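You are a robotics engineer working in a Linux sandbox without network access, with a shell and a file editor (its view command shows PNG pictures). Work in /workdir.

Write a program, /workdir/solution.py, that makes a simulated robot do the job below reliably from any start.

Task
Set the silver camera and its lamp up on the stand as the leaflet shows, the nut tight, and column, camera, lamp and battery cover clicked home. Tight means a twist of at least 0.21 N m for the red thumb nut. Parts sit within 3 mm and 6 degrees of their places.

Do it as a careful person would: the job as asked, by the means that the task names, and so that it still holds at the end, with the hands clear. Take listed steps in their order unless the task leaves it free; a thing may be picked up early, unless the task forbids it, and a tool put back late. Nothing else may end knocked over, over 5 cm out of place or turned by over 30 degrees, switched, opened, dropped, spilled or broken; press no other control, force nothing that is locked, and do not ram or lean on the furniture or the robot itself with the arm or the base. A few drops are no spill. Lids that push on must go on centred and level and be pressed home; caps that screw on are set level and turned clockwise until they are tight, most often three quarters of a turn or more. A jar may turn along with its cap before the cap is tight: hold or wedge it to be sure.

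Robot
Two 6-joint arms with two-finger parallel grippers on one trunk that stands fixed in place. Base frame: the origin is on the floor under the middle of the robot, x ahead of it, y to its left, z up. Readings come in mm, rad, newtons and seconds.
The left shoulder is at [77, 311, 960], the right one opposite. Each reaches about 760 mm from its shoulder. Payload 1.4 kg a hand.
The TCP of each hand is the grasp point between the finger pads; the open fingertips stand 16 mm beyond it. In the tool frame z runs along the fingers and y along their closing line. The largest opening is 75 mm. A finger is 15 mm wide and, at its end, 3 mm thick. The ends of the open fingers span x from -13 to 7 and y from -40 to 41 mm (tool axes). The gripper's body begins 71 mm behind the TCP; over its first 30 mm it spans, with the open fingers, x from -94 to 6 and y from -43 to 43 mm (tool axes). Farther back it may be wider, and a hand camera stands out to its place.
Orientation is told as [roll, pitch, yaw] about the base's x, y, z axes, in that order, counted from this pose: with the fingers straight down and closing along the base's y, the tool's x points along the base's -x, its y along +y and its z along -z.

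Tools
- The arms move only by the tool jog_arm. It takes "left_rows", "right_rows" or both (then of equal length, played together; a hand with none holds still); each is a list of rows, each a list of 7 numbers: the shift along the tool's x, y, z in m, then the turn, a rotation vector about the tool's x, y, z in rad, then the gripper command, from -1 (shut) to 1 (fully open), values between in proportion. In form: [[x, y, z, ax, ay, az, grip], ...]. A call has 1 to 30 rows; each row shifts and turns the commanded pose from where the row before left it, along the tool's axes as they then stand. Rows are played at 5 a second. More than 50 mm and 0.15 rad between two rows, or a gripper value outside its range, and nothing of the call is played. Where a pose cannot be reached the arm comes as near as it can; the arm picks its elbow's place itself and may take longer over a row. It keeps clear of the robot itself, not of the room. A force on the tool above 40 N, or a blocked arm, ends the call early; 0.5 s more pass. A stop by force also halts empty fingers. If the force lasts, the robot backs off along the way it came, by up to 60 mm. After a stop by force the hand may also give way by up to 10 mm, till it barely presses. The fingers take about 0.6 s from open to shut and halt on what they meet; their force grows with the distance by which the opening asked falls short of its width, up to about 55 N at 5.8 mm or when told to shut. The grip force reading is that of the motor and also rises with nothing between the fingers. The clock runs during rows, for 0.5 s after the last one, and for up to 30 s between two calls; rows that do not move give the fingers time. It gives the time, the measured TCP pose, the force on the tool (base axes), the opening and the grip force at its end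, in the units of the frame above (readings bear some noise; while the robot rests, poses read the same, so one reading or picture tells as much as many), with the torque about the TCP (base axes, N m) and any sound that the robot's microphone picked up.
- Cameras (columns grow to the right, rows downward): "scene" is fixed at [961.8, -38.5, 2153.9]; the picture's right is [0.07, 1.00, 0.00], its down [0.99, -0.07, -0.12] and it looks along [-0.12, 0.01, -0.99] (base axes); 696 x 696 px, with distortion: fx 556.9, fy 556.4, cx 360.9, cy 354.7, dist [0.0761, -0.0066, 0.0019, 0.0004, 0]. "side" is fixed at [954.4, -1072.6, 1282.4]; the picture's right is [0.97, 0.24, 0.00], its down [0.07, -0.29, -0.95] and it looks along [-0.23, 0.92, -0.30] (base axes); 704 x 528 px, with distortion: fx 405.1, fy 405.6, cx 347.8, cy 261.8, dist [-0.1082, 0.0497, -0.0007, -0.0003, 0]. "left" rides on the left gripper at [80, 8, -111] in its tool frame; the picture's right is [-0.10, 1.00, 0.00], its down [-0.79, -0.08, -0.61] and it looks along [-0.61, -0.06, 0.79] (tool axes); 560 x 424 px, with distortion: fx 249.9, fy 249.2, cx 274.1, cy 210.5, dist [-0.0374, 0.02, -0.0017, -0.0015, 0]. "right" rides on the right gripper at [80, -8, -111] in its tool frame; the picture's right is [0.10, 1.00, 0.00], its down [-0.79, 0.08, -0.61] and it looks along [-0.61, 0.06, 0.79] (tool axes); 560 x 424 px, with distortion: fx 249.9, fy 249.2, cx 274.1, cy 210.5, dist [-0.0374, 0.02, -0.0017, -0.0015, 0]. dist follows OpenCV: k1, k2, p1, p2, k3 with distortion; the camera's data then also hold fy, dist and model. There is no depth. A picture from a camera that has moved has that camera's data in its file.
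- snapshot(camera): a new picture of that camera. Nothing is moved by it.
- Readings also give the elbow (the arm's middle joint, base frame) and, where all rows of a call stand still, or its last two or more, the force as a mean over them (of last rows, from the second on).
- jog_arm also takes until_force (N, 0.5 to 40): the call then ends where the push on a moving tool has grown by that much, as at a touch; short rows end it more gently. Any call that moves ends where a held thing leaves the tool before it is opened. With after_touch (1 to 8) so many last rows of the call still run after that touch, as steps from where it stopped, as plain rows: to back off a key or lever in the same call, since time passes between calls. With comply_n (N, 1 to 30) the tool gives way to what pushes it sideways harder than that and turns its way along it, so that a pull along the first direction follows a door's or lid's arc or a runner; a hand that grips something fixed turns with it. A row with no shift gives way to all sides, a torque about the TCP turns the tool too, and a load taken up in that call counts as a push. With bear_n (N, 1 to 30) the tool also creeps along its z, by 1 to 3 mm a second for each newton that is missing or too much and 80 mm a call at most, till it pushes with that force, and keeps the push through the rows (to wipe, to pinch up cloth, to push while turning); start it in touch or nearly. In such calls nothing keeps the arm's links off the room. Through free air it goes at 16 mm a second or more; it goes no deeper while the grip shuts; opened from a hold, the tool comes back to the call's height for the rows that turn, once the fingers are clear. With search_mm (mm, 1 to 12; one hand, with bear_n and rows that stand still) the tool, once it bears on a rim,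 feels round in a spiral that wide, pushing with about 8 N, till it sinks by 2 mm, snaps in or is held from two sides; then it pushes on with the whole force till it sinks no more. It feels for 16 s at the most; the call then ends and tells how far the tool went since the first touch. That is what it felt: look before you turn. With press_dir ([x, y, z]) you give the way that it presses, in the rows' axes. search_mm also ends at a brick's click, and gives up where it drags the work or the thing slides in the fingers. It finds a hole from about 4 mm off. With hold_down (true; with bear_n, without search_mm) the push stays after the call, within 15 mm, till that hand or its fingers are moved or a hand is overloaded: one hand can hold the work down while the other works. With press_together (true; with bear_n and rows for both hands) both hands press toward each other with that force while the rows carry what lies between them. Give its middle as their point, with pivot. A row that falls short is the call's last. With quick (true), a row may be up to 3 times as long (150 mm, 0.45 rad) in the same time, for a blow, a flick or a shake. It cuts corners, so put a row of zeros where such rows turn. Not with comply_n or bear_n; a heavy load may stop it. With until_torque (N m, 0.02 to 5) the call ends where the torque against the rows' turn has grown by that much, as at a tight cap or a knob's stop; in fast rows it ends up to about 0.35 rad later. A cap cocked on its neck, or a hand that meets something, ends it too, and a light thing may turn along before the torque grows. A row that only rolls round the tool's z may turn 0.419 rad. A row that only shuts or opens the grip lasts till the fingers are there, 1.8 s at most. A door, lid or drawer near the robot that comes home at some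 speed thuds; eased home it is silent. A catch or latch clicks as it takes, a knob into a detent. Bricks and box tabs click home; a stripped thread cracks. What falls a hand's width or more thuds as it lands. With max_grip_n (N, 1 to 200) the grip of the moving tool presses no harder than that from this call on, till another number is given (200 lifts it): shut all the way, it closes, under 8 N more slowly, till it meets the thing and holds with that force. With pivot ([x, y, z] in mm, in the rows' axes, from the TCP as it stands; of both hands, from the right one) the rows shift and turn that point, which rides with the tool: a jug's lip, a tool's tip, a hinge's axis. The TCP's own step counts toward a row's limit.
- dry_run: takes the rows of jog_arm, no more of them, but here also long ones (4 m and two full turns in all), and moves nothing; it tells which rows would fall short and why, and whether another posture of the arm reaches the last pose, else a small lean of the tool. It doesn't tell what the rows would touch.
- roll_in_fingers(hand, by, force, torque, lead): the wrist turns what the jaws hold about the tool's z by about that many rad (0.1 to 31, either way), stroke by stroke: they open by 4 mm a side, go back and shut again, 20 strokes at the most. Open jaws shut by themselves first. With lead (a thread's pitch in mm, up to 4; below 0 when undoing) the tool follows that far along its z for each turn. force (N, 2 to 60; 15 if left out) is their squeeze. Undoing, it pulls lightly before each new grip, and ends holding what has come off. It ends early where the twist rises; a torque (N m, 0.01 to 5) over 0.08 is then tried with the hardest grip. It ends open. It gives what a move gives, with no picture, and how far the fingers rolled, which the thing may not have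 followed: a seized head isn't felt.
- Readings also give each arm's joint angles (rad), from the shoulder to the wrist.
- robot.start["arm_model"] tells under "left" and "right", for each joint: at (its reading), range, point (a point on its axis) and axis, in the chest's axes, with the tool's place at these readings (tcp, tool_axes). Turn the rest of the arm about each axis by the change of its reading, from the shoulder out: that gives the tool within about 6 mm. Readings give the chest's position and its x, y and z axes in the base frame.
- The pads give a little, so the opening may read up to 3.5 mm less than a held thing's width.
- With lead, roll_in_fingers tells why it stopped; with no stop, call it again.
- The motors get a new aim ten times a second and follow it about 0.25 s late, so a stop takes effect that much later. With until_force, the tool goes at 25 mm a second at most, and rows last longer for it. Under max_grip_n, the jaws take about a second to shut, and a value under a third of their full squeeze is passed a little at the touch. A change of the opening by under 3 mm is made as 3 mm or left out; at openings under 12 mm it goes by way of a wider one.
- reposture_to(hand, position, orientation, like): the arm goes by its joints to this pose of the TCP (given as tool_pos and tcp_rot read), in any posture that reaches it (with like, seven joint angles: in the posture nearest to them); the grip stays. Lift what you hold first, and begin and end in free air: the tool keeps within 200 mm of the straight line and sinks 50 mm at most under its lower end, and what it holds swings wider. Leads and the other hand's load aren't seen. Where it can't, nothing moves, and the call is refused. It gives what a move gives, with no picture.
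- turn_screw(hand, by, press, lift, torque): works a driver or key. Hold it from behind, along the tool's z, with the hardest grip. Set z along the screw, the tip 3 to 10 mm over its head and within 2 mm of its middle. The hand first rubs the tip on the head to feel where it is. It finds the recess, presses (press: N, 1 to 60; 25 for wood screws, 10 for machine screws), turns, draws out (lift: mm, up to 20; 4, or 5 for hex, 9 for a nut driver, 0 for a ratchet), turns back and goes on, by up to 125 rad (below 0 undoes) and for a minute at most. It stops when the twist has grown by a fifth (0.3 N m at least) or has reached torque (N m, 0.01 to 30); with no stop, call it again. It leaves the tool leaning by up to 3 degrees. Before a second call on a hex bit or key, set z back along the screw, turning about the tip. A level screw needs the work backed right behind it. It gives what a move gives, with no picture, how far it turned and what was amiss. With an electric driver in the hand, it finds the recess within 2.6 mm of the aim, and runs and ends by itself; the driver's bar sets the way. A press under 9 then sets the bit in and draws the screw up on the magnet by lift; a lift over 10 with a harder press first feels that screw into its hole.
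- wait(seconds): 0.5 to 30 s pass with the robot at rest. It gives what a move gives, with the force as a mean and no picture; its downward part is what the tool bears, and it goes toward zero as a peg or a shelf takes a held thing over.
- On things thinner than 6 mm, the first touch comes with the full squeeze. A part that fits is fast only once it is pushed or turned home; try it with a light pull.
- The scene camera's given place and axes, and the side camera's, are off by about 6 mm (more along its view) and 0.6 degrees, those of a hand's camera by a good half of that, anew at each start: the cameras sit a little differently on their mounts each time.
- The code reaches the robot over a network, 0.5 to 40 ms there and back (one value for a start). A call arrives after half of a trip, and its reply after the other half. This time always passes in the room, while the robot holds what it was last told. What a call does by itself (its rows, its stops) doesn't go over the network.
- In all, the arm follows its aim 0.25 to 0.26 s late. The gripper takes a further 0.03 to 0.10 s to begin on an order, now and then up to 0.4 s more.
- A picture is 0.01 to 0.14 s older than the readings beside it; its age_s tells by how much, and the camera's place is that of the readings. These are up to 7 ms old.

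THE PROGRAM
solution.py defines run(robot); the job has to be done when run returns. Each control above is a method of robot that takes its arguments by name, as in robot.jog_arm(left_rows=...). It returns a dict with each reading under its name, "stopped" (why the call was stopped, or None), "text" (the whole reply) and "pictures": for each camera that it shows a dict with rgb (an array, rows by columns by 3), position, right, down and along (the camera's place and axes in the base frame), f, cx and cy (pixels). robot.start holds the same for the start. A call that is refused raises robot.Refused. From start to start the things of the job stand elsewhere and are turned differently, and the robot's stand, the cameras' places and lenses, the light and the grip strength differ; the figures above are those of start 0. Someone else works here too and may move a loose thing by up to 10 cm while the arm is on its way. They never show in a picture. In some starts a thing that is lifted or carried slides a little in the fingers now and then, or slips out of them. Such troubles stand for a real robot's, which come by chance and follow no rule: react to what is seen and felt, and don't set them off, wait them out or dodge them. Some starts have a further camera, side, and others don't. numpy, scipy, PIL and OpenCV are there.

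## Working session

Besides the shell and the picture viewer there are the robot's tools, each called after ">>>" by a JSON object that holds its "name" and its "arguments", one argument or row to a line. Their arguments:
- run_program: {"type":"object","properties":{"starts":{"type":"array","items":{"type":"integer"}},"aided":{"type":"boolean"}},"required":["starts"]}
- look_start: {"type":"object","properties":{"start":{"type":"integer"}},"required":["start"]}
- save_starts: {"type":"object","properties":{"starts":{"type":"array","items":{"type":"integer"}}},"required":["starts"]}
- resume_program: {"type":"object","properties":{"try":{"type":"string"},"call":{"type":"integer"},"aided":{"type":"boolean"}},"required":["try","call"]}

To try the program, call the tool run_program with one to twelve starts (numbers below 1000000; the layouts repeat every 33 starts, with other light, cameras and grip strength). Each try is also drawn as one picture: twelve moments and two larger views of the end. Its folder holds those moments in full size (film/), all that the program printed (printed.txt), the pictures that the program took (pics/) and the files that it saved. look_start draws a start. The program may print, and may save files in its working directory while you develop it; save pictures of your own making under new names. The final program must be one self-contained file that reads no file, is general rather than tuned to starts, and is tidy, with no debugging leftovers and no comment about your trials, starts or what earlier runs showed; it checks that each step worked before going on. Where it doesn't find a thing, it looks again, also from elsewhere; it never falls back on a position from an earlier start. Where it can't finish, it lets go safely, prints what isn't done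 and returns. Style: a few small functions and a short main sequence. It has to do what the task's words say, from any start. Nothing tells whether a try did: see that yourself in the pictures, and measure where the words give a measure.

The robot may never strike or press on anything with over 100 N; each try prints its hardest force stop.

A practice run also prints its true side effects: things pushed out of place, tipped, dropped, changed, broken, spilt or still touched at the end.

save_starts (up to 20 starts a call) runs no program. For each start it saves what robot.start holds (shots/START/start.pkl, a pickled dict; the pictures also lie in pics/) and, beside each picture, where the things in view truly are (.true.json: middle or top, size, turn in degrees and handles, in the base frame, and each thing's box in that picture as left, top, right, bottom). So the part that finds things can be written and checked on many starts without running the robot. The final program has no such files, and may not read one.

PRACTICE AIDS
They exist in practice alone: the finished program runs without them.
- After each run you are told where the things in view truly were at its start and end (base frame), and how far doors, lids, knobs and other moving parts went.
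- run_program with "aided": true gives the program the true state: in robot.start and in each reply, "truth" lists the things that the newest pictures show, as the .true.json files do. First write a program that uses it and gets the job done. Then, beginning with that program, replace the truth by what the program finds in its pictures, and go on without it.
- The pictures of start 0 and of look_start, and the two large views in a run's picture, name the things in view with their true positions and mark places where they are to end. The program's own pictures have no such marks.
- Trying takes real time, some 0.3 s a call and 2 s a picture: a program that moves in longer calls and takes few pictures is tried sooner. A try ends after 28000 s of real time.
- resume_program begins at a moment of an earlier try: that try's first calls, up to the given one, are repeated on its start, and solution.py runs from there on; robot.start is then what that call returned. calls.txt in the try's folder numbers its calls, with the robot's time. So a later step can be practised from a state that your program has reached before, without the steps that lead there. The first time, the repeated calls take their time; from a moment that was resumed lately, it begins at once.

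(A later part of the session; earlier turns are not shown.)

```bash
cd /workdir && cat src/f_belief.py src/g_arm.py src/i_world.py
```

```text
# ---------------------------------------------------------------- what is believed of every pose (a Kalman filter)

class Belief:
    """The joint uncertainty of all frames; each frame owns a slot of the state and takes its corrections."""
    SIZE = 200

    def __init__(self):
        self.P, self.frames, self.used = np.zeros((self.SIZE, self.SIZE)), [], 0

    def allot(self, frame, cov):
        slot = slice(self.used, self.used + len(cov))
        self.P[slot, slot], self.used = cov, slot.stop
        self.frames.append(frame)
        return slot

    def relative(self, a, b):
        """The pose of b seen from a (None is the room), its dependence on the state, and its covariance."""
        T, H = b.place(), b.jacobian()
        if a:
            T = inv(a.place()) @ T
            H = H - adjoint(inv(T)) @ a.jacobian()
        return T, H, H @ self.P @ H.T

    def measure(self, a, b, T, info, pull=np.zeros(6), floor=np.zeros((6, 6))):
        """Take in that b, seen from a, is at T, as surely as info says but never surer than floor."""
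        damp = np.linalg.inv(np.eye(6) + info @ floor)
        info, pull, step = damp @ info, damp @ pull, np.zeros(self.SIZE)
        for _ in range(2):
            now, H, cov = self.relative(a, b)
            gain = self.P @ H.T @ np.linalg.inv(np.eye(6) + info @ cov)
            change = gain @ (pull + info @ (H @ step - twist_of(inv(T) @ now))) - step
            for frame in self.frames:
                frame.correct(change[frame.slot])
            step += change
        self.P = self.P - gain @ info @ H @ self.P
        self.P = (self.P + self.P.T) / 2


class Frame:
    """A pose that rides on a parent frame, or stands in the room."""

    def __init__(self, belief, parent, T, cov):
        self.belief, self.parent, self.T = belief, parent, T
        self.slot = belief.allot(self, cov)

    def place(self):
        return self.parent.place() @ self.T if self.parent else self.T

    def jacobian(self):
        J = adjoint(inv(self.T)) @ self.parent.jacobian() if self.parent else np.zeros((6, Belief.SIZE))
        J[:, self.slot] += np.eye(6)
        return J

    def correct(self, step):
        self.T = self.T @ expand(step)

    def loosen(self, cov):
        self.belief.P[self.slot, self.slot] += cov

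    def reset(self, parent, T, cov):
        self.parent, self.T = parent, T
        self.belief.P[self.slot, :] = self.belief.P[:, self.slot] = 0
        self.loosen(cov)

    def attach(self, parent):
        """Ride on another frame from now on, staying in place."""
        self.T, H, _ = self.belief.relative(parent, self)
        change = np.eye(Belief.SIZE)
        change[self.slot] = H
        self.belief.P, self.parent = change @ self.belief.P @ change.T, parent

    def rides_on(self, frame):
        return self is frame or bool(self.parent) and self.parent.rides_on(frame)
# ---------------------------------------------------------------- the arms

STIFFNESS = np.array([80, 80, 80, 10, 10, 10.])
LAG = np.array([.0075, .022, .018, .017, .013, .013])
JUMP = np.array([.0015, .004, .0015, .003, .003, .002])
POSE_WEIGHT = np.array([.0035, .0035, .0035, 1, 1, 1])
WOBBLE = np.array([.1, .08, .1, .15, .15, .2]) * DEG
WEIGHT = dict(column=1.5, bracket=1, nut=.1, lamp=1, camera=2, cover=.1, battery=.2, filter=.1, diffuser=.1)
FINGERS_DOWN = turn(Y, 180)


class Arm(Frame):
    """A hand's true tool frame. Its state holds, for each joint, the reading's offset, sag, play and wobble."""

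    def __init__(self, robot, trunk, side):
        self.robot, self.side, self.chain, belief = robot, side, Chain(robot.start, side), trunk.belief
        base = adjoint(pose(-self.chain.points[0]))
        base = Frame(belief, trunk, np.eye(4), np.linalg.inv(base) @ spread(2, 2, 2, .4, .4, .4) @ np.linalg.inv(base).T)
        sigma = np.array([[2] * 6, [.03, .04, .1, .2, .2, .2], [.06] * 6, WOBBLE / DEG]) * DEG
        super().__init__(belief, base, None, np.diag(sigma.ravel() ** 2))
        self.errors = np.array([[0] * 6, [.05, .05, .1, .35, .35, .35], [.16, .1, .1, .15, .07, .07], [0] * 6]) * DEG
        self.camera = Frame(belief, self, MOUNT[side], MOUNT_SPREAD)
        self.q = self.aim = self.chain.rest
        self.grip, self.held, self.width, self.links = 1, None, 0, link_clouds(self.chain)
        self.parked = self.adrift = self.clicked = False
        self.read(robot.start)

    def told(self, reply):
        return pose(reply[self.side + '_tool_pos'], Rotation.from_euler('xyz', reply[self.side + '_tcp_rot']).as_matrix()) @ FINGERS_DOWN

    def read(self, reply):
        self.opening, self.squeeze = reply[self.side + '_gripper_width'], reply[self.side + '_finger_force']
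        self.wrench = np.r_[reply[self.side + '_wrist_force'], reply[self.side + '_wrist_torque']]
        self.clicked |= any(sound in str(reply.get('heard')) for sound in ('snap', 'click'))
        q = np.array(reply[self.side + '_joint angles'])[Chain.USED]
        J = self.chain.jacobian(q) * POSE_WEIGHT[:, None]
        self.moved(q + np.linalg.solve(J.T @ J + np.eye(6), J.T @ (POSE_WEIGHT * twist_of(inv(self.chain.forward(q)) @ self.told(reply)))))

    def moved(self, q):
        """Take in a new posture; the wobble is forgotten as the joints turn."""
        fade = np.exp(-abs(q - self.q) / .1 - abs(q - self.q).max() / .4)
        wobble = np.arange(self.slot.stop - 6, self.slot.stop)
        self.belief.P[wobble] *= fade[:, None]
        self.belief.P[:, wobble] *= fade
        self.belief.P[wobble, wobble] += (1 - fade ** 2) * WOBBLE ** 2
        self.errors[3] *= fade
        self.q = q
        weight = self.chain.weight(q)
        load = weight - STIFFNESS * (self.aim - q)
        self.causes = np.array([np.ones(6), load, np.tanh(load / STIFFNESS / .007), np.ones(6)])
        self.lag = LAG + [0, .0021 * (weight[1] - 7), 0, .004 * (abs(weight[3]) - 1), 0, 0]
        self.correct(np.zeros(24))

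    def correct(self, step):
        self.errors += step.reshape(4, 6)
        self.angles = self.q + (self.errors * self.causes).sum(0)
        self.T = self.chain.forward(self.angles)
        self.J = np.hstack(self.chain.jacobian(self.angles) * self.causes[:, None])

    def jacobian(self):
        J = adjoint(inv(self.T)) @ self.parent.jacobian()
        J[:, self.slot] += self.J
        return J

    def solve(self, T):
        """The readings at which the tool would truly be at T, and their distance from the limits."""
        q, slack = self.chain.solve(inv(self.parent.place()) @ T)
        q = q - (self.angles - self.q)
        return q, np.minimum(slack, np.minimum(q - self.chain.range[:, 0], self.chain.range[:, 1] - q).min(-1))

    def pose_at(self, q):
        return self.parent.place() @ self.chain.forward(q + self.angles - self.q)

    def rows(self, aims):
        poses = self.chain.forward(np.vstack([self.aim, aims]))
        return [[*map(float, twist_of(inv(a) @ b) * [.001, .001, .001, 1, 1, 1]), float(self.grip)] for a, b in zip(poses, poses[1:])]

    def command(self, aims, hold=1, **options):
        """Play joint aims as rows, splitting those that are too long."""
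        fine, last = [], self.aim
        for aim in np.clip(aims, *(self.chain.range + [.004, -.004]).T):
            step = twist_of(inv(self.chain.forward(last)) @ self.chain.forward(aim))
            count = int(max(np.linalg.norm(step[:3]) / 44, np.linalg.norm(step[3:]) / .13)) + 1
            fine += list(np.linspace(last, aim, count + 1)[1:])
            last = aim
        fine += [last] * hold
        for i in range(0, len(fine), 30):
            reply = self.play(self.rows(fine[i:i + 30]), fine[i:i + 30][-1], **options)
            if reply['stopped'] or 'reach' in reply['text']:
                break
        return reply

    def play(self, rows, aim, **options):
        """Play rows that end at the aim. A stop sets the aims of both arms to where the arms are."""
        reply = self.robot.jog_arm(**{self.side + '_rows': rows}, **options)
        self.aim = aim
        for arm in (self, self.other):
            arm.read(reply)
            if reply['stopped'] or arm is self and 'reach' in reply['text']:
                if arm is self: log('STOP', reply['stopped'], [l for l in reply['text'].split('\n') if 'reach' in l])
                arm.aim, arm.adrift = arm.q, True
        return reply

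    def effort(self, force, at=np.eye(4)):
        """How far the aims must lead to push with this force (N, room axes) at the frame `at` of the tool."""
        J = adjoint(inv(at)) @ self.chain.jacobian(self.angles)
        return J[:3].T @ (self.place() @ at)[:3, :3].T @ force / 1000 / STIFFNESS

    def neutral(self):
        """The lead that just carries the load."""
        lead = np.array([0, -.003, 0, 0, 0, 0])
        if self.held:
            lead += self.effort(Z * WEIGHT[self.held.name], inv(self.place()) @ self.held.place() @ pose(self.held.shape.middle))
        return lead

    def follow(self, postures, push=np.zeros(3), **options):
        """Go through postures, each aim leading by what the joint's friction will hold back."""
        aims, last, neutral = [], self.q, self.neutral() + self.effort(push)
        lead = np.clip(self.aim - self.q - neutral, -self.lag, self.lag)
        for q in postures:
            lead = np.clip(lead + 8 * (q - last), -self.lag, self.lag)
            aims.append(q + lead + neutral)
            last = q
        return self.command(aims, **options)

    def aim_for(self, goal, at, force):
        """The aim that leads the frame `at` toward a near goal, pushing with the force as well."""
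        q = self.solve(goal @ inv(at))[0]
        return q + self.lag * np.tanh((q - self.q) / .002) + self.neutral() + self.effort(np.array(force, float), at)

    def bear(self, goal, at, force, rows=3):
        return self.command(np.linspace(self.aim, self.aim_for(goal, at, force), rows + 1)[1:])

    def line(self, T, step=25, **options):
        start = self.place()
        way = twist_of(inv(start) @ T)
        count = int(max(np.linalg.norm(way[:3]), 220 * np.linalg.norm(way[3:])) / step) + 1
        return self.follow(self.solve(np.array([blend(start, T, s) for s in np.linspace(0, 1, count + 1)[1:]]))[0], **options)

    def set_grip(self, opening, **options):
        self.grip = np.clip(opening / 37.5 - 1, -1, 1)
        return self.command([self.aim], hold=3, **options)

    def close_gently(self, width):
        """Narrow the fingers, a few millimetres a row, until they just touch a thing of this width."""
        grips = np.arange(width - .5, self.opening - 2, 3.5)[::-1] / 37.5 - 1
        if len(grips) and width > 12:
            self.grip = grips[-1]
            self.play([[0] * 6 + [float(grip)] for grip in grips], self.aim)

    def doubt(self, degrees):
        """Allow that the joints stand so much farther from their readings than was believed."""
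        self.loosen(np.diag([0] * 18 + [(degrees * DEG) ** 2] * 6))

    def settle(self, goal, at=np.eye(4), tolerance=(1, 1, 1.5, 1.5, 1.5, 1), tries=6):
        """Bring the frame `at` of the tool onto the goal, using the stickiest joints least."""
        scale = 1 / (np.array(tolerance) * [1, 1, 1, DEG, DEG, DEG])
        leads = {way: self.neutral() + way * self.lag for way in (1, -1)}
        for k in range(tries + 1):
            error = twist_of(inv(self.place() @ at) @ goal) * scale
            if abs(error).max() < 1 or k == tries:
                log('     settled', k, error / scale / [1, 1, 1, DEG, DEG, DEG], *(['q', self.q * 100, 'lead', (self.aim - self.q - self.neutral()) * 1000, self.wrench] if abs(error).max() > 2.5 else []))
                return abs(error).max() < 1
            J = adjoint(inv(at)) @ self.chain.jacobian(self.angles) * scale[:, None]
            options = []
            for moving in list(itertools.product((0, 1), repeat=6))[1:]:
                used = J * moving
                step = np.linalg.solve(used.T @ used + np.eye(6) * 300, used.T @ error)
                options.append((((error - used @ step) ** 2).sum() + ((used * JUMP) ** 2).sum(), step))
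            step, before = min(options, key=lambda option: option[0])[1], self.q
            lead = np.where(step > 0, leads[1], np.where(step < 0, leads[-1], (leads[1] + leads[-1]) / 2))
            self.command(np.linspace(self.q + lead, self.q + step + lead, 3)[1:], hold=0)
            if VERBOSE: log('       dq', (self.q - before) * 1000, 'want', step * 1000, 'lead', (self.aim - self.q - self.neutral()) * 1000, self.wrench[:3])
            for way in (1, -1):
                stuck = abs(self.q - before) < .0015
                leads[way] += (way * step > 0) * np.where(stuck, step + way * .002, .8 * (before + step - self.q))

    def resync(self):
        told = self.chain.forward(self.q)
        reply = self.robot.reposture_to(hand=self.side, position=list(map(float, told[:3, 3])), orientation=list(map(float, Rotation.from_matrix((told @ FINGERS_DOWN)[:3, :3]).as_euler('xyz'))))
        self.aim, self.adrift = self.q, False
        self.read(reply)
# ---------------------------------------------------------------- the bench as the robot knows it

ON_TABLE = spread(1, 1, .1, .05, .05, 1)
FIT_FLOOR = spread(.12, .12, .12, .1, .1, .1)
MISSING, ROUGH, SURE = range(3)


class Part(Frame):
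    def __init__(self, belief, name):
        super().__init__(belief, None, np.eye(4), np.zeros((6, 6)))
        self.name, self.shape, self.known, self.seat = name, SHAPES[name], MISSING, None

    def centre(self):
        return apply(self.place(), self.shape.middle)

    def root(self):
        return self.parent.root() if isinstance(self.parent, Part) else self

    def sliding(self, slid):
        """The spread of a held part that may have slid by about so many mm between the pads."""
        return adjoint(inv(self.T)) @ spread(slid, .1 + slid / 20, slid, .3 + slid / 5, 2.5 * slid, .3 + slid / 5) @ adjoint(inv(self.T)).T

    def jostle(self, length):
        """Allow that the part, with what it stands on, has been pushed by about so many mm."""
        root = self.root()
        root.loosen(root.sliding(length / 3) if root.parent else lying(root.name, root.shape, root.T, length, length * .8))

    def lay(self, T, known):
        """Put the part on the table. The foot looks the same both ways round; its front is taken to face the robot."""
        if self.name == 'foot' and T[0, 1] < 0:
            T = T @ turn(Z, 180)
        self.reset(None, T, lying(self.name, self.shape, T, 3, 2))
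        self.known = known


class Bench:
    def __init__(self, robot):
        self.robot, self.belief, self.scenery, self.spots = robot, Belief(), [], []
        trunk = Frame(self.belief, None, np.eye(4), spread(8, 8, .1, .01, .01, .6))
        self.arms = self.left, self.right = [Arm(robot, trunk, side) for side in ('left', 'right')]
        self.left.other, self.right.other = self.right, self.left
        self.kit = {key: Part(self.belief, key.rstrip('2')) for key in (
            'foot holder bracket lamp camera cover nut battery battery2 column filter diffuser').split()}
        self.foot = self.kit['foot']
        self.scene = Frame(self.belief, None, Picture(robot.start['pictures']['scene']).told, spread(6, 6, 6, .3, .3, .5))
        for name, T in IN_HOLDER.items():
            self.kit[name].reset(self.kit['holder'], T, spread(1, 1, .3, 2.5, 2.5, 1))
            self.kit[name].known = SURE
        for arm in self.arms:
            self.fit_mount(arm, Picture(robot.start['pictures'][arm.side]))

    def known(self, least):
        return [p for p in self.kit.values() if min(p.known, p.root().known) >= least]

    @property
    def parts(self):
        return self.known(ROUGH)

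    def whole(self, part):
        """The shape of a part with all that rides on it."""
        shape = Shape()
        for p in sorted(self.kit.values(), key=lambda p: p is not part):
            if p.rides_on(part):
                shape.add(p.shape, inv(part.place()) @ p.place())
        return shape.done()

    def around(self, *but):
        """What may hide something, but for these parts and what rides on them."""
        return [(shape, T, 1) for shape, T in self.scenery] + [
            (p.shape, p.place(), 1) for p in self.parts if not any(p.rides_on(b) for b in but)]

    def fit_mount(self, arm, picture):
        """Find how the hand camera sits, from the outline of the fingers."""
        fingers = Shape()
        for shape, T in gripper(np.eye(4), arm.opening)[:2]:
            fingers.add(shape, T)
        fingers.done().solids = []
        prior, _, cov = self.belief.relative(arm.camera, arm)
        fit = locate(picture, fingers, prior, cov)
        if fit and fit.quality > .2:
            self.belief.measure(arm.camera, arm, fit.T, fit.info, fit.pull, FIT_FLOOR)

    def hands(self, own=None):
        """The hands and arms as things that hide others; a camera knows its own hand best."""
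        pieces = [(shape, T, 1.5 if arm is own else 6) for arm in self.arms for shape, T in gripper(arm.place(), arm.opening)]
        return pieces + [(shape, T, 0) for arm in self.arms if arm is not own for shape, T in body(arm)[3:]]

    def occluders(self, camera, but):
        things = [(p.shape, p.place(), -.1 if p.parent in but or any(b.parent is p for b in but) else 1) for p in self.parts if p not in but]
        view = inv(camera.place())
        return [(shape, view @ T, margin) for shape, T, margin in self.hands(camera.parent) + things + self.around(*self.parts)]

    def snapshot(self, name):
        return Picture(self.robot.snapshot(camera=name)['pictures'][name])

    def fit_part(self, picture, camera, part):
        prior, _, cov = self.belief.relative(camera, part)
        others = self.occluders(camera, [part])
        fit = locate(picture, part.shape, prior, cov + 2 * FIT_FLOOR, others)
        for slid in (4, 10) if fit and isinstance(part.parent, Arm) else ():
            wider = fit.quality < .55 and locate(picture, part.shape, prior, cov + part.sliding(slid), others)
            if wider and wider.amount > 25 and wider.quality > max(fit.quality + .12, .33):
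                log('   SLID', part.name, slid, '%.2f -> %.2f' % (fit.quality, wider.quality), sc(inv(prior) @ wider.T))
                part.loosen(part.sliding(slid))
                fit = wider
        good = bool(fit) and fit.quality > .28 + .02 * max(20 - fit.amount, 0) and fit.amount > 10 and fit.surprise < 6
        if fit and fit.amount and (not good or fit.surprise > 2 or part.parent): log('   fit', part.name, good, 'q %.2f n %d s %.1f' % (fit.quality, fit.amount, fit.surprise), twist_of(inv(prior) @ fit.T) / [1, 1, 1, DEG, DEG, DEG])
        if good:
            self.belief.measure(camera, part, fit.T, fit.info, fit.pull, FIT_FLOOR)
        return good

    def extents(self, picture, camera, parts):
        """How much of each part's outline a picture should show, the largest first."""
        sizes = {p: Outline(picture, p.shape, inv(camera.place()) @ p.place(), self.occluders(camera, [p])).weight.sum() for p in parts}
        return {p: sizes[p] for p in sorted(parts, key=sizes.get, reverse=True) if sizes[p] > 10}

    def fit_group(self, picture, camera, least=ROUGH):
        """Find the camera's rough place from all standing parts at once."""
        sizes = self.extents(picture, camera, [p for p in self.known(least) if not p.root().parent])
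        if sum(sizes.values()) < 80:
            return False
        anchor, group = next(iter(sizes)), Shape()
        for p in sizes:
            group.add(p.shape, inv(anchor.place()) @ p.place())
        prior, _, cov = self.belief.relative(camera, anchor)
        fit = locate(picture, group.done(), prior, cov, self.occluders(camera, list(sizes)))
        if fit: log('   group', anchor.name, 'q %.2f n %d s %.1f' % (fit.quality, fit.amount, fit.surprise), twist_of(inv(prior) @ fit.T) / [1, 1, 1, DEG, DEG, DEG])
        if not fit or fit.quality < .2:
            return False
        self.belief.measure(camera, anchor, fit.T, fit.info, fit.pull, spread(1.5, 1.5, 1.5, .5, .5, .5))
        return True

    def look(self, arm, group=False):
        """Take a picture and fit the parts in it. It returns the view, and doubts what should show but does not."""
        picture = self.snapshot(arm.side)
        placed = group and self.fit_group(picture, arm.camera)
        sizes = self.extents(picture, arm.camera, self.known(SURE))
        seen = [p for p in sizes if self.fit_part(picture, arm.camera, p)]
        for root in {p.root() for p in sizes if not p.root().parent}:
            expected, found = (sum(sizes[p] for p in some if p.root() is root) for some in (sizes, seen))
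            if expected > 70 and found < .3 * expected:
                log('   DOUBT', root.name)
                root.known = ROUGH
        debug_picture(self, picture, arm.camera)
        view = View(picture, arm.camera.place(), self.hands(arm))
        view.seen, view.placed = seen, placed or bool(seen)
        return view
```

```bash
cd /workdir && cat src/l_moves.py src/p_main.py
```

```text
# ---------------------------------------------------------------- moving about

Hold = collections.namedtuple('Hold', 'arm T width meeting', defaults=[None])


class Trouble(Exception):
    """A step did not work as it should."""


def require(condition, what):
    if not condition:
        raise Trouble(what)


def obstacles(bench, *but):
    """Everything that stands in the way, the arms apart."""
    return FURNITURE + bench.scenery + [(p.shape, p.place()) for p in bench.parts if p not in but]


def go(bench, arm, q, extra=(), alone=False):
    """Move through free air to a posture; the other arm makes room if it must and may."""
    if arm.adrift and clearance(carrying(arm, arm.q[None]), obstacles(bench, arm.held))[0] > 5:
        arm.resync()
    doubt = np.sqrt(np.trace(bench.belief.relative(bench.foot if bench.foot.known else None, arm)[2][:3, :3]))
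    for margin in (20 + min(doubt, 20), 12):
        legs = plan_path(arm, q, obstacles(bench, arm.held) + body(arm.other) + list(extra), margin)
        if legs:
            break
        if not (alone or arm.other.held):
            park(bench, arm.other)
    require(legs, 'no free way for the %s arm' % arm.side)
    log('   go', arm.side, round(margin), [len(leg) for leg in legs])
    arm.parked = False
    path = [q for leg in legs for i, q in enumerate(leg) if i % 3 == 0 or min(i, len(leg) - 1 - i) < 3]
    require(not arm.follow(path, hold=2)['stopped'], 'the %s arm was stopped' % arm.side)


def park(bench, arm):
    if not arm.parked:
        arm.parked, side = True, np.sign(arm.chain.points[0, 1])
        go(bench, arm, arm.solve(shift(270, 350 * side, 1050) @ turn(Y, -20) @ FINGERS_DOWN)[0])
        arm.parked = True


def settle_in_fingers(arm, part, hold):
    """The pads have centred and squared the part; it rides on the hand from now on."""
    slip = twist_of(inv(part.place() @ hold) @ arm.place()) * [1, 0, 1, 0, 1, 0]
    T = inv(hold @ expand(slip))
    part.reset(arm, T, np.zeros((6, 6)))
    part.loosen(part.sliding(1.2) + spread(.3, .3, .3, .8, .8, .8))
    arm.held = part


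def must_see(bench, part, *arms):
    """Look at a part that is about to be touched; if it should show but does not, it has to be looked for."""
    root = part.root()
    subject = root if root is bench.foot else part
    for _ in range(2):
        seen = doubted = False
        for arm in arms:
            view = bench.look(arm, True)
            seen |= root.known == SURE and any(p is part or p.root() is subject for p in view.seen)
            doubted |= root.known != SURE
            root.known = SURE
        if seen:
            return
        for arm in arms:
            arm.doubt(.6)
    if doubted or not root.parent and subject is not bench.foot:
        (root if doubted else subject).known = ROUGH
    raise Trouble('the %s is not seen where it was' % part.name)


def approach(bench, arm, part, hold, opening):
    """Line the fingers up just short of a part, then slide them in until they are at the hold."""
    def target(short):
        return part.place() @ hold @ shift(z=-short)

    def reach(short, tolerance, tries):
        arm.line(target(short), step=7)
        arm.settle(target(short), tolerance=tolerance, tries=tries)
        return abs(inv(target(short)) @ arm.place())[:3, 3].max() < 4

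    shorts = np.arange(14, 38, 2)
    gaps = clearance(hand_clouds(arm.side, np.array([target(s) for s in shorts]), max(opening - 14, 0)), [(part.shape, part.place())])
    entry, snug = shorts[min((gaps < 4).sum(), len(shorts) - 1)], opening == 75
    sweep = np.linspace(arm.opening, opening, 8)
    if clearance(hand_clouds(arm.side, np.tile(arm.place(), (8, 1, 1)), sweep), obstacles(bench)).min() < 6:
        park(bench, arm)
    arm.set_grip(opening)
    go(bench, arm, arm.solve(target(45))[0])
    for _ in range(3):
        must_see(bench, part, arm)
        reach(entry, (3, 2, 3, 3, 3, 3), 2)
        bench.look(arm)
        arm.settle(target(entry), tolerance=(2.5, .8, 2.5, 1.5, 2, 1.5) if snug else (3, 2, 3, 3, 3, 3))
        if (not snug or reach(entry - 10, (2.5, 1.5, 2.5, 3, 3, 3), 2)) and reach(0, (1.5, 1.2, 1.3, 2, 2.5, 2.5), 5):
            log('   at grip', entry, sc(inv(target(0)) @ arm.place()), arm.wrench[:3])
            return
        log('   BLOCKED', sc(inv(target(0)) @ arm.place()), arm.wrench[:3])
        arm.line(target(45), step=10)
        part.jostle(5)
    raise Trouble('the fingers do not get round the %s' % part.name)


def withdraw(arm):
    """Open the fingers a little and draw them back."""
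    arm.set_grip(eased(max(arm.width, arm.opening if arm.grip == -1 else 0)))
    arm.line(arm.place() @ shift(z=-40), step=10, hold=2)


def filled(arm):
    """Whether the shut fingers stand as far apart as the thing they should hold is wide."""
    return abs(arm.opening + 1 - arm.width) < 3.5


def close_on(arm, part, width, force):
    arm.width = width
    arm.close_gently(width)
    arm.set_grip(0, max_grip_n=force)
    log('   gripped', part.name, arm.opening, arm.squeeze, arm.wrench[:3])
    if not filled(arm):
        withdraw(arm)
        part.jostle(5)
        raise Trouble('the fingers missed the %s' % part.name)


def grip(bench, arm, part, hold, width):
    approach(bench, arm, part, hold, wide(width))
    close_on(arm, part, width, 200)
    settle_in_fingers(arm, part, hold)


def check_held(bench, arm):
    """See how the part sits in the fingers; it may have slid or dropped since the last look."""
    part = arm.held
    part.loosen(part.sliding(1))
    if filled(arm) and (part in bench.look(arm).seen or arm.opening > 1.5 or part in bench.look(arm).seen):
        return
    part.lay(part.place(), MISSING)
    arm.held = None
    raise Trouble('the %s has left the fingers' % part.name)


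def pick_up(bench, part, hold):
    arm = hold.arm
    park(bench, arm.other)
    lift = part.seat.clear if part.parent is part.seat.base else 35
    grip(bench, arm, part, hold.T, hold.width)
    arm.line(shift(z=lift) @ arm.place(), step=5, hold=2)
    check_held(bench, arm)


def let_go(arm, base):
    arm.held.attach(base)
    arm.held = None
    arm.command([arm.q + arm.neutral()])
    withdraw(arm)


def free_spot(bench, part, hold, extra=(), anyhow=False):
    """A pose on the table for a part so held, among the others but clear of them and of the bracket's rest, or None."""
    x, y, _ = bench.foot.centre()
    others = obstacles(bench, part) + list(extra) + [block(0, x - 80, y - 130, y + 160, 0, TABLE + 14)]
    tilts = [tilt for tilt, _ in KINDS[part.name].rests if abs(tilt[2, :3]).max() > .99]
    tilts += [tilt for tilt, _ in UP + FACES + SIDES + [(UNDER, 0)] if anyhow and np.ptp(apply(tilt, part.shape.corners)[:, 2]) < 75]
    for tilt in tilts:
        spots = RANDOM.dirichlet([.1] * len(bench.spots), 4000) @ bench.spots + RANDOM.uniform([0, -70], [50, 70], (4000, 2))
        poses = np.array([shift(*spot) @ turn(Z, RANDOM.uniform(0, 360)) for spot in spots]) @ resting(part.shape, tilt)
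        room = clearance([(PART_CLOUDS[part.name], poses)], others[1:], 70)
        poses, room = poses[room > 15], room[room > 15]
        costs = ease_of(hold.arm, poses @ hold.T, np.full(len(poses), wide(hold.width)), [up(1), back(45), up(35)], others) - room / 30
        if np.isfinite(costs).any():
            return poses[costs.argmin()]
    return None


def put_down(bench, arm, T=None):
    """Set the held part on the table."""
    part = arm.held
    T = free_spot(bench, part, Hold(arm, inv(part.T), arm.width), anyhow=True) if T is None else T
    require(T is not None, 'no room to put the %s down' % part.name)
    park(bench, arm.other)
    go(bench, arm, arm.solve(up(35)(T) @ inv(part.T))[0])
    bench.look(arm, True)
    arm.line(up(3)(T) @ inv(part.T), step=6)
    arm.settle(up(3)(T), part.T, tolerance=(4, 4, 2, 2, 2, 2), tries=3)
    arm.bear(up(-2)(T), part.T, -2 * Z)
    let_go(arm, None)
    part.lay(T, ROUGH)
# ---------------------------------------------------------------- the job

def move_aside(bench, part, built):
    """Move a loose part to a spot that stays free; tell whether that could be done."""
    for hold in ways_to_take(bench, part.name, part.place(), obstacles(bench, part))[:24:8]:
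        spot = free_spot(bench, part, hold, built)
        if spot is not None:
            pick_up(bench, part, hold)
            put_down(bench, hold.arm, spot)
            survey(bench)
            return True
    return False


def make_room(bench, seats):
    """Where the growing stand would shut a loose part in, move that part or its neighbour aside now."""
    require(bench.foot.known, 'the foot is not found')
    empty_hands(bench)
    loose = [seat.part for seat in seats if seat.part.known and not seat.part.parent]
    for k, part in enumerate(seat.part for seat in seats):
        def free_without(*gone):
            built = [(seat.part.shape, seat.final()) for seat in seats[:k]]
            return ways_to_take(bench, part.name, part.place(), obstacles(bench, *gone, *[seat.part for seat in seats[:k + 1]]) + built)

        if part in loose and not free_without():
            near = sorted(loose, key=lambda p: np.linalg.norm(p.centre() - part.centre()))[:3]
            any(move_aside(bench, p, [(seat.part.shape, seat.final()) for seat in seats] + [(part.shape, part.place())])
                for p in near if p is part or free_without(p))


def persist(bench, step, *arguments):
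    """Try a step until it works; before each try, see what the hands hold and look for whatever is in doubt."""
    for _ in range(8):
        try:
            for arm in bench.arms:
                if arm.held:
                    check_held(bench, arm)
            survey(bench)
            step(bench, *arguments)
            return True
        except (Trouble, bench.robot.Refused) as trouble:
            print('Trouble: %s.' % trouble)
            log('TROUBLE', trouble, 'call', _CALLS[0])
    return False


def empty_hands(bench):
    for arm in bench.arms:
        if arm.held:
            put_down(bench, arm)


def hands_off(bench):
    empty_hands(bench)
    for arm in bench.arms:
        park(bench, arm)


def run(robot):
    bench = Bench(robot)
    seats = seats_of(bench.kit)
    steps = [('seat the ' + seat.part.name, install, seat) for seat in seats]
    steps.insert(3, ('tighten the nut', screw_tight, bench.kit['nut']))
    find_scenery(bench)
    persist(bench, make_room, seats)
    while steps and persist(bench, *steps[0][1:]):
        steps.pop(0)
    with contextlib.suppress(Trouble, robot.Refused):
        hands_off(bench)
    print('Not done: %s.' % ', '.join(step[0] for step in steps) if steps else 'The camera and its lamp are set up.')
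```

```bash
cd /workdir && cat src/o_fit.py; cat tr.sh st.sh
```

```text
# ---------------------------------------------------------------- putting parts in their places

WATCHES = np.array([turn(Z, azimuth) @ turn(Y, -tilt) @ FINGERS_DOWN @ turn(Z, roll) @ pose([-80, 0, 111] - away * unit([-low, aside, 1]))
                    for azimuth, tilt, roll, low, aside, away in RANDOM.uniform([-150, 15, -70, .2, -.6, 150], [150, 90, 70, .45, .6, 330], (6000, 6))])


class Seat:
    """Where a part belongs on its base, and three heights over it: clear of everything, first touch, and for letting go."""

    def __init__(self, part, base, place, clear, depth, drops=(0,), snaps=False):
        self.part, self.base, self.T, self.clear, self.depth, self.drops, self.snaps = part, base, pose(place), clear, depth, drops, snaps
        self.entered = self.clicked = False
        self.tries, part.seat = 0, self

    def final(self):
        """Where the part will be once its base is in place too."""
        return (self.base.seat.final() if self.base.seat else self.base.place()) @ self.T

    def place(self, height=0):
        return self.base.place() @ self.T @ shift(z=height)

    def error(self):
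        """The part's offset from home (mm and rad), in the seat's axes."""
        return twist_of(inv(self.place()) @ self.part.place())

    def height(self):
        return self.error()[2]

    def astray(self):
        return np.hypot(*self.error()[:2])

    def home(self):
        return self.clicked if self.snaps else self.astray() < 3.5 and self.height() < 3 and abs(self.error()[3:5]).max() < 5 * DEG


def share_seen(points, eyes, others):
    """For each eye, the share of the points that nothing hides from it."""
    seen = np.ones((len(points), len(eyes)), bool)
    for (row, point), (shape, T) in itertools.product(zip(seen, points), others):
        row[row] = ~shape.hides(apply(inv(T), point), apply(inv(T), eyes[row]), 0)
    return seen.mean(0)


def watch(bench, arm, seat, tools):
    """Bring a free hand to where its camera sees the seat from another side, clear of the other hand at these tool poses."""
    worker, hover = arm.other, seat.place(seat.depth + 3)
    target, busy = hover[:3, 3], [arm_obstacles(worker, worker.solve(T)[0], eased(worker.width)) for T in tools]
    q, slack = arm.solve(pose(target) @ WATCHES)
    ok = slack > .12
    ok[ok] = clearance(arm_clouds(arm, q[ok], arm.opening), obstacles(bench) + sum(busy, []), 39, 38) > 38
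    if ok.any():
        eyes = (pose(target) @ WATCHES[ok] @ arm.camera.T)[:, :3, 3]
        stand = [p for p in bench.parts if p.root() is bench.foot and p is not seat.part]
        near = np.concatenate([apply(p.place(), PART_CLOUDS[p.name].points) for p in stand])
        near = near[np.argsort(np.linalg.norm(near - target, axis=1))[:180:12]]
        seen = (share_seen(apply(hover, core(seat.part.shape)), eyes, busy[0] + [(p.shape, p.place()) for p in stand])
                * share_seen(near, eyes, busy[0] + [(seat.part.shape, hover)]))
        across = np.linalg.norm(np.cross(unit(eyes - target), unit(apply(tools[0], worker.camera.T[:3, 3]) - target)), axis=1)
        gain = (seen + .05) * (across + .3) / np.linalg.norm(eyes - target, axis=1) * RANDOM.uniform(.8, 1, len(eyes))
        log('  watch', ok.sum(), 'seen %.2f across %.2f' % (seen[gain.argmax()], across[gain.argmax()]), eyes[gain.argmax()] - target)
        with contextlib.suppress(Trouble):
            go(bench, arm, q[ok][gain.argmax()], sum(busy, []), alone=True)


def eyes_on(arm):
    """The working hand and, if it is watching, the other."""
    return [eye for eye in (arm.other, arm) if not eye.parked]


def line_up(bench, arm, seat, height, look):
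    """Bring the held part to a height over its seat, and tell whether it got there."""
    part = seat.part
    arm.line(seat.place(height) @ inv(part.T), step=6)
    arm.settle(seat.place(height), part.T, tries=4)
    if look:
        part.loosen(part.sliding(.5))
        must_see(bench, seat.base, *eyes_on(arm))
        arm.settle(seat.place(height), part.T)
    log('  lined', height, sc(inv(seat.place()) @ part.place()), np.sqrt(bench.belief.relative(seat.base, part)[2].diagonal()[:3]))
    return seat.astray() < 3 and abs(seat.height() - height) < 4


def guide_in(bench, arm, seat, doubt):
    """Lower the held part onto its seat, at first without pushing, then nudge it toward the middle; tell whether it sank in."""
    part, mouth, aside = seat.part, seat.depth, np.r_[RANDOM.uniform(-doubt, doubt, 2), 0]
    for height in np.linspace(seat.height(), mouth + 3, int(abs(seat.height() - mouth - 3) / 15) + 2)[1:]:
        if not line_up(bench, arm, seat, height, height < mouth + 4):
            return False
    arm.settle(seat.place(mouth + 2) @ pose(aside), part.T, tolerance=(.5, .5, 1.2, 1.2, 1.2, 1))
    for height in np.arange(mouth - 1, max(mouth - 12, -2), -2.5):
        arm.bear(seat.place(height) @ pose(aside), part.T, 0 * Z)
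        log('  lower', sc(inv(seat.place()) @ part.place()), arm.wrench[:3])
        if seat.height() > height + 3:
            break
    for k, side_force in enumerate((0, 1.5, 2, 0, 2, 2.5)):
        if seat.height() < mouth - 3 or seat.astray() > 4:
            break
        if k == 3:
            must_see(bench, seat.base, *eyes_on(arm))
        error = seat.error()
        push = unit(aside - error[:3] * [1, 1, 0]) * side_force - 4 * Z
        arm.bear(seat.place(error[2] - 2) @ shift(*error[:2] * (k == 0)), part.T, seat.place()[:3, :3] @ push, rows=2)
        log('  feel', k, sc(inv(seat.place()) @ part.place()), arm.wrench[:3])
    return seat.height() < mouth - 3 and seat.astray() < 4


def slide_down(arm, seat, height):
    """Let the part run down its guide under a light push, as far as it will; tell whether it kept to the guide."""
    for force in (3, 3, 3, 3, 3, 4, 5, 6, 7):
        left = seat.height() - height
        log('  slide', sc(inv(seat.place()) @ seat.part.place()), arm.wrench[:3])
        if left < 1.5 or seat.astray() > 7:
            break
        arm.bear(seat.place(height + max(left - 10, 0)), seat.part.T, -Z * force * (left < 30 or force > 3), rows=3)
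    return seat.astray() < 7


def press(arm, at, forces):
    """Push down with each force in turn, easing off in between, until something clicks."""
    for force in forces:
        rest, effort = arm.q + arm.neutral(), arm.effort(-Z * force, at)
        effort += np.clip(effort, -arm.lag, arm.lag)
        if arm.clicked or arm.command(rest + np.outer([.2, .4, .6, .8, 1, 1, .8, .6, .4, .2, .05], effort))['stopped']:
            break
        log('  press', force, arm.wrench[:3], sc(inv(arm.held.seat.place()) @ arm.held.place()) if arm.held else '')
    return arm.clicked


def check_seated(bench, arm, seat):
    """See how the part sits on its base. Unless it has clicked or is all but hidden in its bore, it has to show."""
    part, left = seat.part, max(seat.height(), 6)
    bench.foot.loosen(ON_TABLE)
    for height, doubt in ((0, 2), (left, left / 2))[:2 - seat.clicked]:
        part.reset(seat.base, seat.T @ shift(z=height), spread(.8, .8, doubt, 1, 1, 2))
        part.known = SURE
        seen = [part in bench.look(eye).seen for eye in eyes_on(arm)]
        log('  seated', part.name, seen, sc(inv(seat.place()) @ part.place()))
        if any(seen):
            return
    part.reset(seat.base, seat.T, spread(.4, .4, 2, 1, 1, 1))
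    if not seat.clicked and part.name != 'battery':
        part.lay(part.place(), MISSING)
        raise Trouble('the %s is not seen in its place' % part.name)


def insert(bench, arm, seat, drop):
    """Try a few times to get the held part all the way in; tell whether it is in its guide at least."""
    forces = (18, 23, 27, 31) if seat.snaps and arm.width != LENS else ()
    inside = arm.clicked = False
    for attempt in range(4):
        inside = guide_in(bench, arm, seat, .35 * attempt) and slide_down(arm, seat, drop + 3 * seat.snaps)
        if arm.clicked or inside and (not forces or press(arm, seat.part.T, forces[:2 + attempt])):
            return True
    return inside


def put_in(bench, arm, seat):
    """Carry the held part to its seat, guide it in and let go."""
    part = seat.part
    cost, which, drop = (a[0] for a in placing(bench, arm, seat, inv(part.T)[None], np.array([arm.width]), 0))
    require(np.isfinite(cost), 'the %s is held awkwardly' % part.name)
    seat.T, seat.entered = seat.T @ which, False
    park(bench, arm.other)
    go(bench, arm, arm.solve(seat.place(seat.clear) @ inv(part.T))[0])
    check_held(bench, arm)
    tool = seat.place(drop) @ inv(part.T)
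    watch(bench, arm.other, seat, [up(seat.depth + 3 - drop)(tool), back(45)(tool), up(seat.clear - drop)(tool)])
    try:
        must_see(bench, seat.base, *eyes_on(arm))
        require(line_up(bench, arm, seat, seat.clear, False) and insert(bench, arm, seat, drop) and filled(arm), 'the %s does not go in' % part.name)
    except Trouble:
        if arm.held:
            arm.line(up(seat.clear - seat.height())(arm.place()), step=6)
            if seat.tries % 2 == 0 and filled(arm):
                put_down(bench, arm)
        raise
    seat.entered, seat.clicked = True, seat.snaps and arm.clicked
    let_go(arm, seat.base)
    check_seated(bench, arm, seat)


def tamp(bench, seat):
    """Press on top of a part that sits in its seat but is not home, with the tips of the shut fingers."""
    part, tip = seat.part, shift(z=16)
    top = part.shape.corners[abs(part.shape.corners[:, 0]) < 30, 2].max(initial=part.shape.solids[0][1][:, 2].max())
    tools = pose(apply(part.place(), Z * (top + 7))) @ POKES
    costs = [ease_of(arm, tools, np.zeros(len(tools)), [back(0), back(45)], obstacles(bench)) + tools[:, 2, 2] for arm in bench.arms]
    require(np.isfinite(costs).any(), 'no way to press on the %s' % part.name)
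    side, best = np.unravel_index(np.argmin(costs), np.shape(costs))
    arm, hold = bench.arms[side], inv(part.place()) @ tools[best]
    park(bench, arm.other)
    approach(bench, arm, part, hold, 0)
    spot = arm.place() @ tip
    for depth in np.arange(4, 11 + seat.height(), 4):
        arm.bear(shift(z=-depth) @ spot, tip, 0 * Z)
    arm.clicked = False
    seat.clicked = press(arm, tip, (18, 23, 27, 31, 34) if seat.snaps else (6,)) and seat.snaps
    arm.line(shift(z=8) @ arm.place() @ shift(z=-40), step=8, hold=2)
    check_seated(bench, arm, seat)


def install(bench, seat):
    """Do one step of the leaflet, or what is left of it. A part that will not go home is pressed on and set in afresh by turns."""
    part, seat.tries = seat.part, seat.tries + 1
    require(bench.foot.known == SURE, 'the foot is not found')
    if seat.entered and part.known == MISSING:
        arm = bench.arms[seat.tries % 2]
        park(bench, arm.other)
        watch(bench, arm, seat, [arm.other.place()])
        check_seated(bench, arm, seat)
    require(part.known == SURE, 'the %s is not found' % part.name)
    if part.parent is not seat.base or not seat.home() and seat.tries % 2 == 0:
        put_in(bench, fetch(bench, seat), seat)
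    if not seat.home():
        tamp(bench, seat)
    require(seat.home(), 'the %s is not home' % part.name)
    part.reset(seat.base, seat.T, spread(.2, .2, .2, .2, .2, .5))


# ---------------------------------------------------------------- the thumb nut

def nut_hold(azimuth, tilt):
    return shift(z=10.5) @ turn(Z, azimuth) @ turn(Y, -tilt) @ FINGERS_DOWN @ FINGERTIP


def plan_strokes(bench, nut):
    """The arm and the holds, 20 degrees apart and clockwise, that give the longest free stroke."""
    options = []
    for arm, tilt in itertools.product(bench.arms, (30, 38, 45, 52, 60)):
        holds = np.array([inv(pose(R=nut.place()[:3, :3])) @ nut_hold(a, tilt) for a in range(180, -180, -5)])
        costs = ease_of(arm, nut.place() @ holds, np.full(len(holds), 46), [back(0), back(45), up(9.1 - nut.T[2, 3])], obstacles(bench, nut))
        for free, run in itertools.groupby(range(len(holds)), lambda i: costs[i] < np.inf):
            run = list(run)
            margin = max(len(run) - 25, 4) // 2
            options.append((free * min(len(run), 29) - abs(tilt - 42) / 10, arm, holds[run[margin:-margin][:25:4]]))
    _, arm, holds = max(options, key=lambda option: option[0])
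    require(len(holds) > 1, 'no room to turn the nut')
    return arm, holds


def twist_by(arm, nut, hold, degrees, push=0):
    """Turn the hand about the nut's axis, from the hold on; return the torque that is then felt."""
    steps = np.linspace(0, degrees, int(abs(degrees) / 7) + 2)[1:]
    arm.follow(arm.solve(np.array([nut.place() @ turn(Z, a) @ hold for a in steps]))[0], push=-Z * push)
    return arm.wrench[5]


def tight(felt):
    return np.mean(felt[-2:]) > .33 or np.mean(felt[-5:]) > .28


def screw_tight(bench, nut):
    """Run the nut down stroke by stroke, and in small steps once the twist grows, until it is tight."""
    arm, holds = plan_strokes(bench, nut)
    park(bench, arm.other)
    approach(bench, arm, nut, holds[0], wide(30))
    idle = [[twist_by(arm, nut, hold, -20)] for hold in holds[:-1]]
    log('  air', np.ravel(idle) / 10)
    turned, felt = 20 * len(idle), [0] * 5
    for stroke in range(240 // len(holds)):
        twist_by(arm, nut, turn(Z, -turned) @ holds[0], turned)
        bench.foot.loosen(ON_TABLE)
        must_see(bench, nut, arm)
        arm.settle(nut.place() @ holds[0], tolerance=(1.5, 1, 1.5, 2.5, 2.5, 2.5), tries=3)
        require(abs(inv(nut.place() @ holds[0]) @ arm.place())[:3, 3].max() < 6, 'the fingers do not get round the nut')
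        close_on(arm, nut, 30, 30)
        turned = 0; first = len(felt)
        while turned < 20 * len(idle) and not tight(felt):
            readings, fine = idle[turned // 20], max(felt[-3:]) > .11
            step = 5 if fine else 20 - turned % 20
            torque = twist_by(arm, nut, turn(Z, -turned) @ holds[0], -step, 4 if fine else 1)
            turned += step
            felt.append(torque - np.median(readings))
            if felt[-1] < .11 and not fine:
                readings.append(torque)
        log('  stroke', stroke, np.array(felt[first:]) / 10, arm.squeeze, sc(inv(nut.place() @ turn(Z, -turned) @ holds[0]) @ arm.place())[:3])
        arm.command([arm.q + arm.neutral()])
        nut.T = nut.T @ shift(z=-min(turned / 360, nut.T[2, 3] - 9.1))
        if tight(felt):
            break
        arm.set_grip(42)
    withdraw(arm)
    require(tight(felt), 'the nut does not get tight')


def seats_of(parts):
    """The leaflet's steps, in their order."""
    foot, bracket, lamp = parts['foot'], parts['bracket'], parts['lamp']
    return [Seat(parts['column'], foot, (0, 0, 12.3), 54, 32.7, snaps=True),
            Seat(bracket, foot, (0, 0, 122.5), 39, 7),
            Seat(parts['nut'], bracket, (0, 0, 14.5), 27, 5.3),
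            Seat(lamp, bracket, (60, 0, 9.1), 32, 7.9, snaps=True),
            Seat(parts['battery'], lamp, (15, 0, 27.5), 64, 42.5, (3, 8, 14)),
            Seat(parts['battery2'], lamp, (-15, 0, 27.5), 64, 42.5, (3, 8, 14)),
            Seat(parts['cover'], lamp, (0, 0, 70), 28, 8, snaps=True),
            Seat(parts['filter'], lamp, (0, -20, 4.3), 95, 57.7, (0, 6, 14)),
            Seat(parts['diffuser'], lamp, (0, -28, 4.3), 99, 57.7, (0, 6, 14)),
            Seat(parts['camera'], bracket, (-68, 0, 9.1), 33, 7.9, snaps=True)]
#!/bin/bash
# tr.sh RUN : steps and troubles
for d in /workdir/runs/$1*; do echo "# $(basename $d) $(grep REPORT $d/log.txt | cut -d' ' -f3-) $(grep 'STEP' $d/log.txt | tail -1 | awk '{print $NF"MB"}')"; awk '/==== STEP/{k=$3} /pic o/{p=$2} /TROUBLE|BLOCKED|PUSH|^STOP|^END/{sub(/^ +/,""); sub(/TROUBLE (the )?/,""); print "  s"k,p,substr($0,1,90)}' $d/log.txt | head -${N:-14}; grep -A30 Traceback $d/printed.txt | grep -v '^ *[~^]*$' | tail -3 | cut -c1-160; done
#!/bin/bash
# st.sh RUN_startS FROM_PIC TO_PIC [extra filter] : log between two pictures
awk -v a=$(printf 'o%03d' $2) -v b=$(printf 'o%03d' $3) 'p{print} $0~"pic "a{p=1} $0~"pic "b{exit}' /workdir/runs/$1*/log.txt | grep -v "^     settled\|^   go \|jog_arm ..stopped${4:+\\|$4}" | sed 's/^ *//; s/ True / T /; s/ False / F /; s/\(\.[0-9]\)[0-9][0-9]\([] ]\)/\1\2/g; s/-0\.0/0/g; s/0\.0\([] ]\)/0\1/g' | cut -c1-${W:-120}
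```

```bash
cd /workdir && N=5 ./tr.sh 047; grep -n "CHECKPOINT\|pic o" runs/047_start33/log.txt | grep -A1 CHECKPOINT | head -20
```

```text
# 047_start2 off [-2. -1.] bracket(4,22) cover(6,13) calls 51 pics 18 586MB
  s2 o051 nut does not go in call 204
  s2 o063 nut is not seen in its place call 249
  s2 o083 nut is not seen in its place call 300
  s2 o100 nut is not seen in its place call 347
  s3 o127 fingers missed the nut call 435
# 047_start20 off [11. -3.] battery:M calls 70 pics 30 791MB
  s-1 o034 STOP stopped in row 5 (left hand): the held thing left the tool; the commanded pose is now
  s0 o041 STOP stopped in row 5 (right hand): the held thing left the tool; the commanded pose is no
  s4 o096 BLOCKED [-10.7 5.7 -25.9 0.8 -0.7 0.8] [1.1 -0.2 1.0]
  s4 o098 BLOCKED [-12.2 6.7 -27.4 0.5 -0.9 0.6] [0.3 0.8 1.3]
  s4 o100 BLOCKED [-8.3 4.4 -26.2 0.6 -0.1 0.4] [0.0 0.9 -0.7]
# 047_start33 off [-8. -9.] calls 30 pics 10 515MB
  s0 o012 STOP stopped in row 5 (right hand): the held thing left the tool; the commanded pose is no
  s2 o046 nut is not seen in its place call 194
  s2 o078 nut is not seen in its place call 283
  s2 o087 STOP None ["left hand out of reach, approached as far as the arm can: row 12 (row 12: the 
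  s2 o110 nut is not seen in its place call 369
# 047_start45 off [ -2. -18.] battery(5,0) battery2(6,1) diffuser(5,1) calls 30 pics 9 755MB
  s0 o011 STOP stopped in row 5 (right hand): the held thing left the tool; the commanded pose is no
  s1 o025 bracket does not go in call 104
  s2 o039 nut does not go in call 163
  s2 o053 nut is not seen in its place call 232
  s2 o085 nut is not seen in its place call 319
# 047_start51 off [-1. -6.] bracket(3,5) calls 27 pics 9 572MB
  s2 o043 nut is not seen in its place call 190
  s2 o065 nut is not seen in its place call 250
  s2 o086 nut is not seen in its place call 306
  s3 o108 fingers missed the nut call 379
  s3 o111 fingers missed the nut call 403
# 047_start53 off [ 2. -5.] battery(8,0) calls 28 pics 9 527MB
  s0 o032 column does not go in call 124
  s2 o064 nut is not seen in its place call 275
  s2 o086 nut is not seen in its place call 333
  s3 o114 fingers missed the nut call 419
  s3 o117 fingers missed the nut call 441
60:CHECKPOINT 047_33_-1 call 30
62:CHECKPOINT 047_33_0 call 30
72:  pic o011 call 35
--
136:CHECKPOINT 047_33_1 call 84
143:  pic o021 call 90
--
219:CHECKPOINT 047_33_2 call 146
226:  pic o035 call 152
```

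```bash
cd /workdir && ./st.sh 047_start33 34 46 "group\|fit column\|fit foot" | head -70; cat m.py
```

```text
seated bracket [True, True] [0.2 -1.0 -0.4 -0.2 -0.1 -0.8]
CHECKPOINT 047_33_2 call 146
==== STEP 2 call 146 20:13:11 MB 515
ROUTE nut 0.88 left 30 [0 0 10] [0.5 0.5 -0.7]
fit bracket T q 0.86 n 126 s 2.8 [0 0.4 -0.7 0.4 -0.2 -0.5]
pic o035 call 152
fit bracket T q 0.87 n 61 s 1.1 [0 0.1 -0.1 0 0 -0.1]
pic o036 call 155
at grip 20 [-0.3 -0.4 0.7 0.3 0.2 0.1] [-0.8 0.5 -0.7]
gripped nut 28.5 50.7 [-0.3 0 -0.3]
SLID nut 10 0.48 -> 0.67 [8.3 9.6 -1.8 0.7 -1.1 -0.2]
fit nut T q 0.67 n 57 s 1.2 [8.3 9.6 -1.8 0.7 -1.1 -0.2]
fit bracket T q 0.86 n 26 s 0.4 [0 0 0 0 0 0]
pic o037 call 161
fit bracket T q 0.69 n 457 s 1.4 [-0.2 -0.9 0.2 -0.1 0.1 0.1]
fit nut T q 0.73 n 57 s 0.1 [0 0.1 0 0.1 0 0]
pic o038 call 164
watch 146 seen 0.96 across 0.93 [55.9 -211.2 -15.4]
fit bracket T q 0.70 n 126 s 0.8 [0.2 0 -0.2 0 0 -0.1]
fit nut F q 0.12 n 38 s 0.2 [0 0 0 0 0 0]
pic o039 call 167
fit bracket T q 0.67 n 461 s 0.8 [0.1 0 0.2 0 0 0]
fit nut T q 0.74 n 57 s 0.1 [0 0 0 0 0 0]
pic o040 call 168
lined 27 [-0.4 -0.4 26.5 0.2 0.2 -0.1] [1.0 1.0 0.4]
lined 17.390966256722457 [0.8 0 17.3 -0.1 0 -0.2] [1.1 1.1 0.9]
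fit bracket T q 0.71 n 128 s 0.7 [0 0 -0.2 0 0 0]
fit nut F q 0.14 n 28 s 0.3 [0.1 -0.1 0.4 0.1 -0.1 0]
pic o041 call 177
fit bracket T q 0.72 n 460 s 0.7 [0.1 -0.2 0.1 0 0 0]
fit nut T q 0.68 n 57 s 0.3 [0 0 0 0.2 0 0]
pic o042 call 178
lined 8.3 [0.6 -0.1 8.6 0.6 -0.3 -0.2] [0.9 0.9 0.3]
lower [0.1 -0.2 3.2 0.1 0.2 -0.3] [-4.7 3.2 -1.1]
lower [-0.3 -0.4 3.1 0 0.1 -0.1] [0.5 -0.9 1.6]
lower [-0.5 -0.3 -0.7 0.1 0.1 -0.1] [0.4 -0.1 3.5]
slide [-0.5 -0.3 -0.7 0.1 0.1 -0.1] [0.4 -0.1 3.5]
[189] jog_arm ['heard: thud, thud']
fit bracket T q 0.73 n 129 s 0.8 [-0.1 -0.1 -0.3 0 0 -0.1]
fit lamp F q 0.28 n 73 s 0.3 [0 -0.2 0 0 0 0]
fit nut F q 0.16 n 52 s 1.7 [0 -0.1 -3.4 0 0.1 0]
DOUBT lamp
pic o043 call 191
fit bracket T q 0.66 n 365 s 0.5 [0 0 0.2 0 0 0]
fit nut F q 0.12 n 73 s 0.7 [0.1 0 1.4 0 -0.1 0]
pic o044 call 192
seated nut [False, False] [0 0 0 0 0 0]
fit bracket T q 0.74 n 130 s 0.4 [0 0 0 0 0 0]
fit nut F q 0.24 n 44 s 2.1 [-0.5 -1.6 -0.6 0.4 -0.1 0.1]
pic o045 call 193
fit bracket T q 0.66 n 380 s 0.6 [0 0 0 0 0 0]
fit nut F q 0.25 n 72 s 2.7 [0.6 -0.3 7.8 0.2 0 0.1]
pic o046 call 194
import sys,cv2,numpy as np,glob
# m.py RUN n1 n2 ... : montage of debug pictures
d=sorted(glob.glob('/workdir/runs/'+sys.argv[1]+'*'))[-1]; ims=[]
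for a in sys.argv[2:]:
    n,*c=a.split(':'); im=cv2.imread(d+'/o%03d.jpg'%int(n))
    if c: x,y,w=map(int,c[0].split(',')); im=im[max(y-w*3//8,0):max(y-w*3//8,0)+w*3//4,max(x-w//2,0):max(x-w//2,0)+w]
    im=cv2.resize(im,(640,484),interpolation=cv2.INTER_AREA); cv2.putText(im,n,(5,25),0,.8,(0,255,255),2); ims.append(im)
k=2 if len(ims) in(2,4) else min(3,len(ims))
while len(ims)%k: ims.append(ims[0]*0)
cv2.imwrite('/workdir/v/a.png',np.vstack([np.hstack(ims[i:i+k]) for i in range(0,len(ims),k)]))
```

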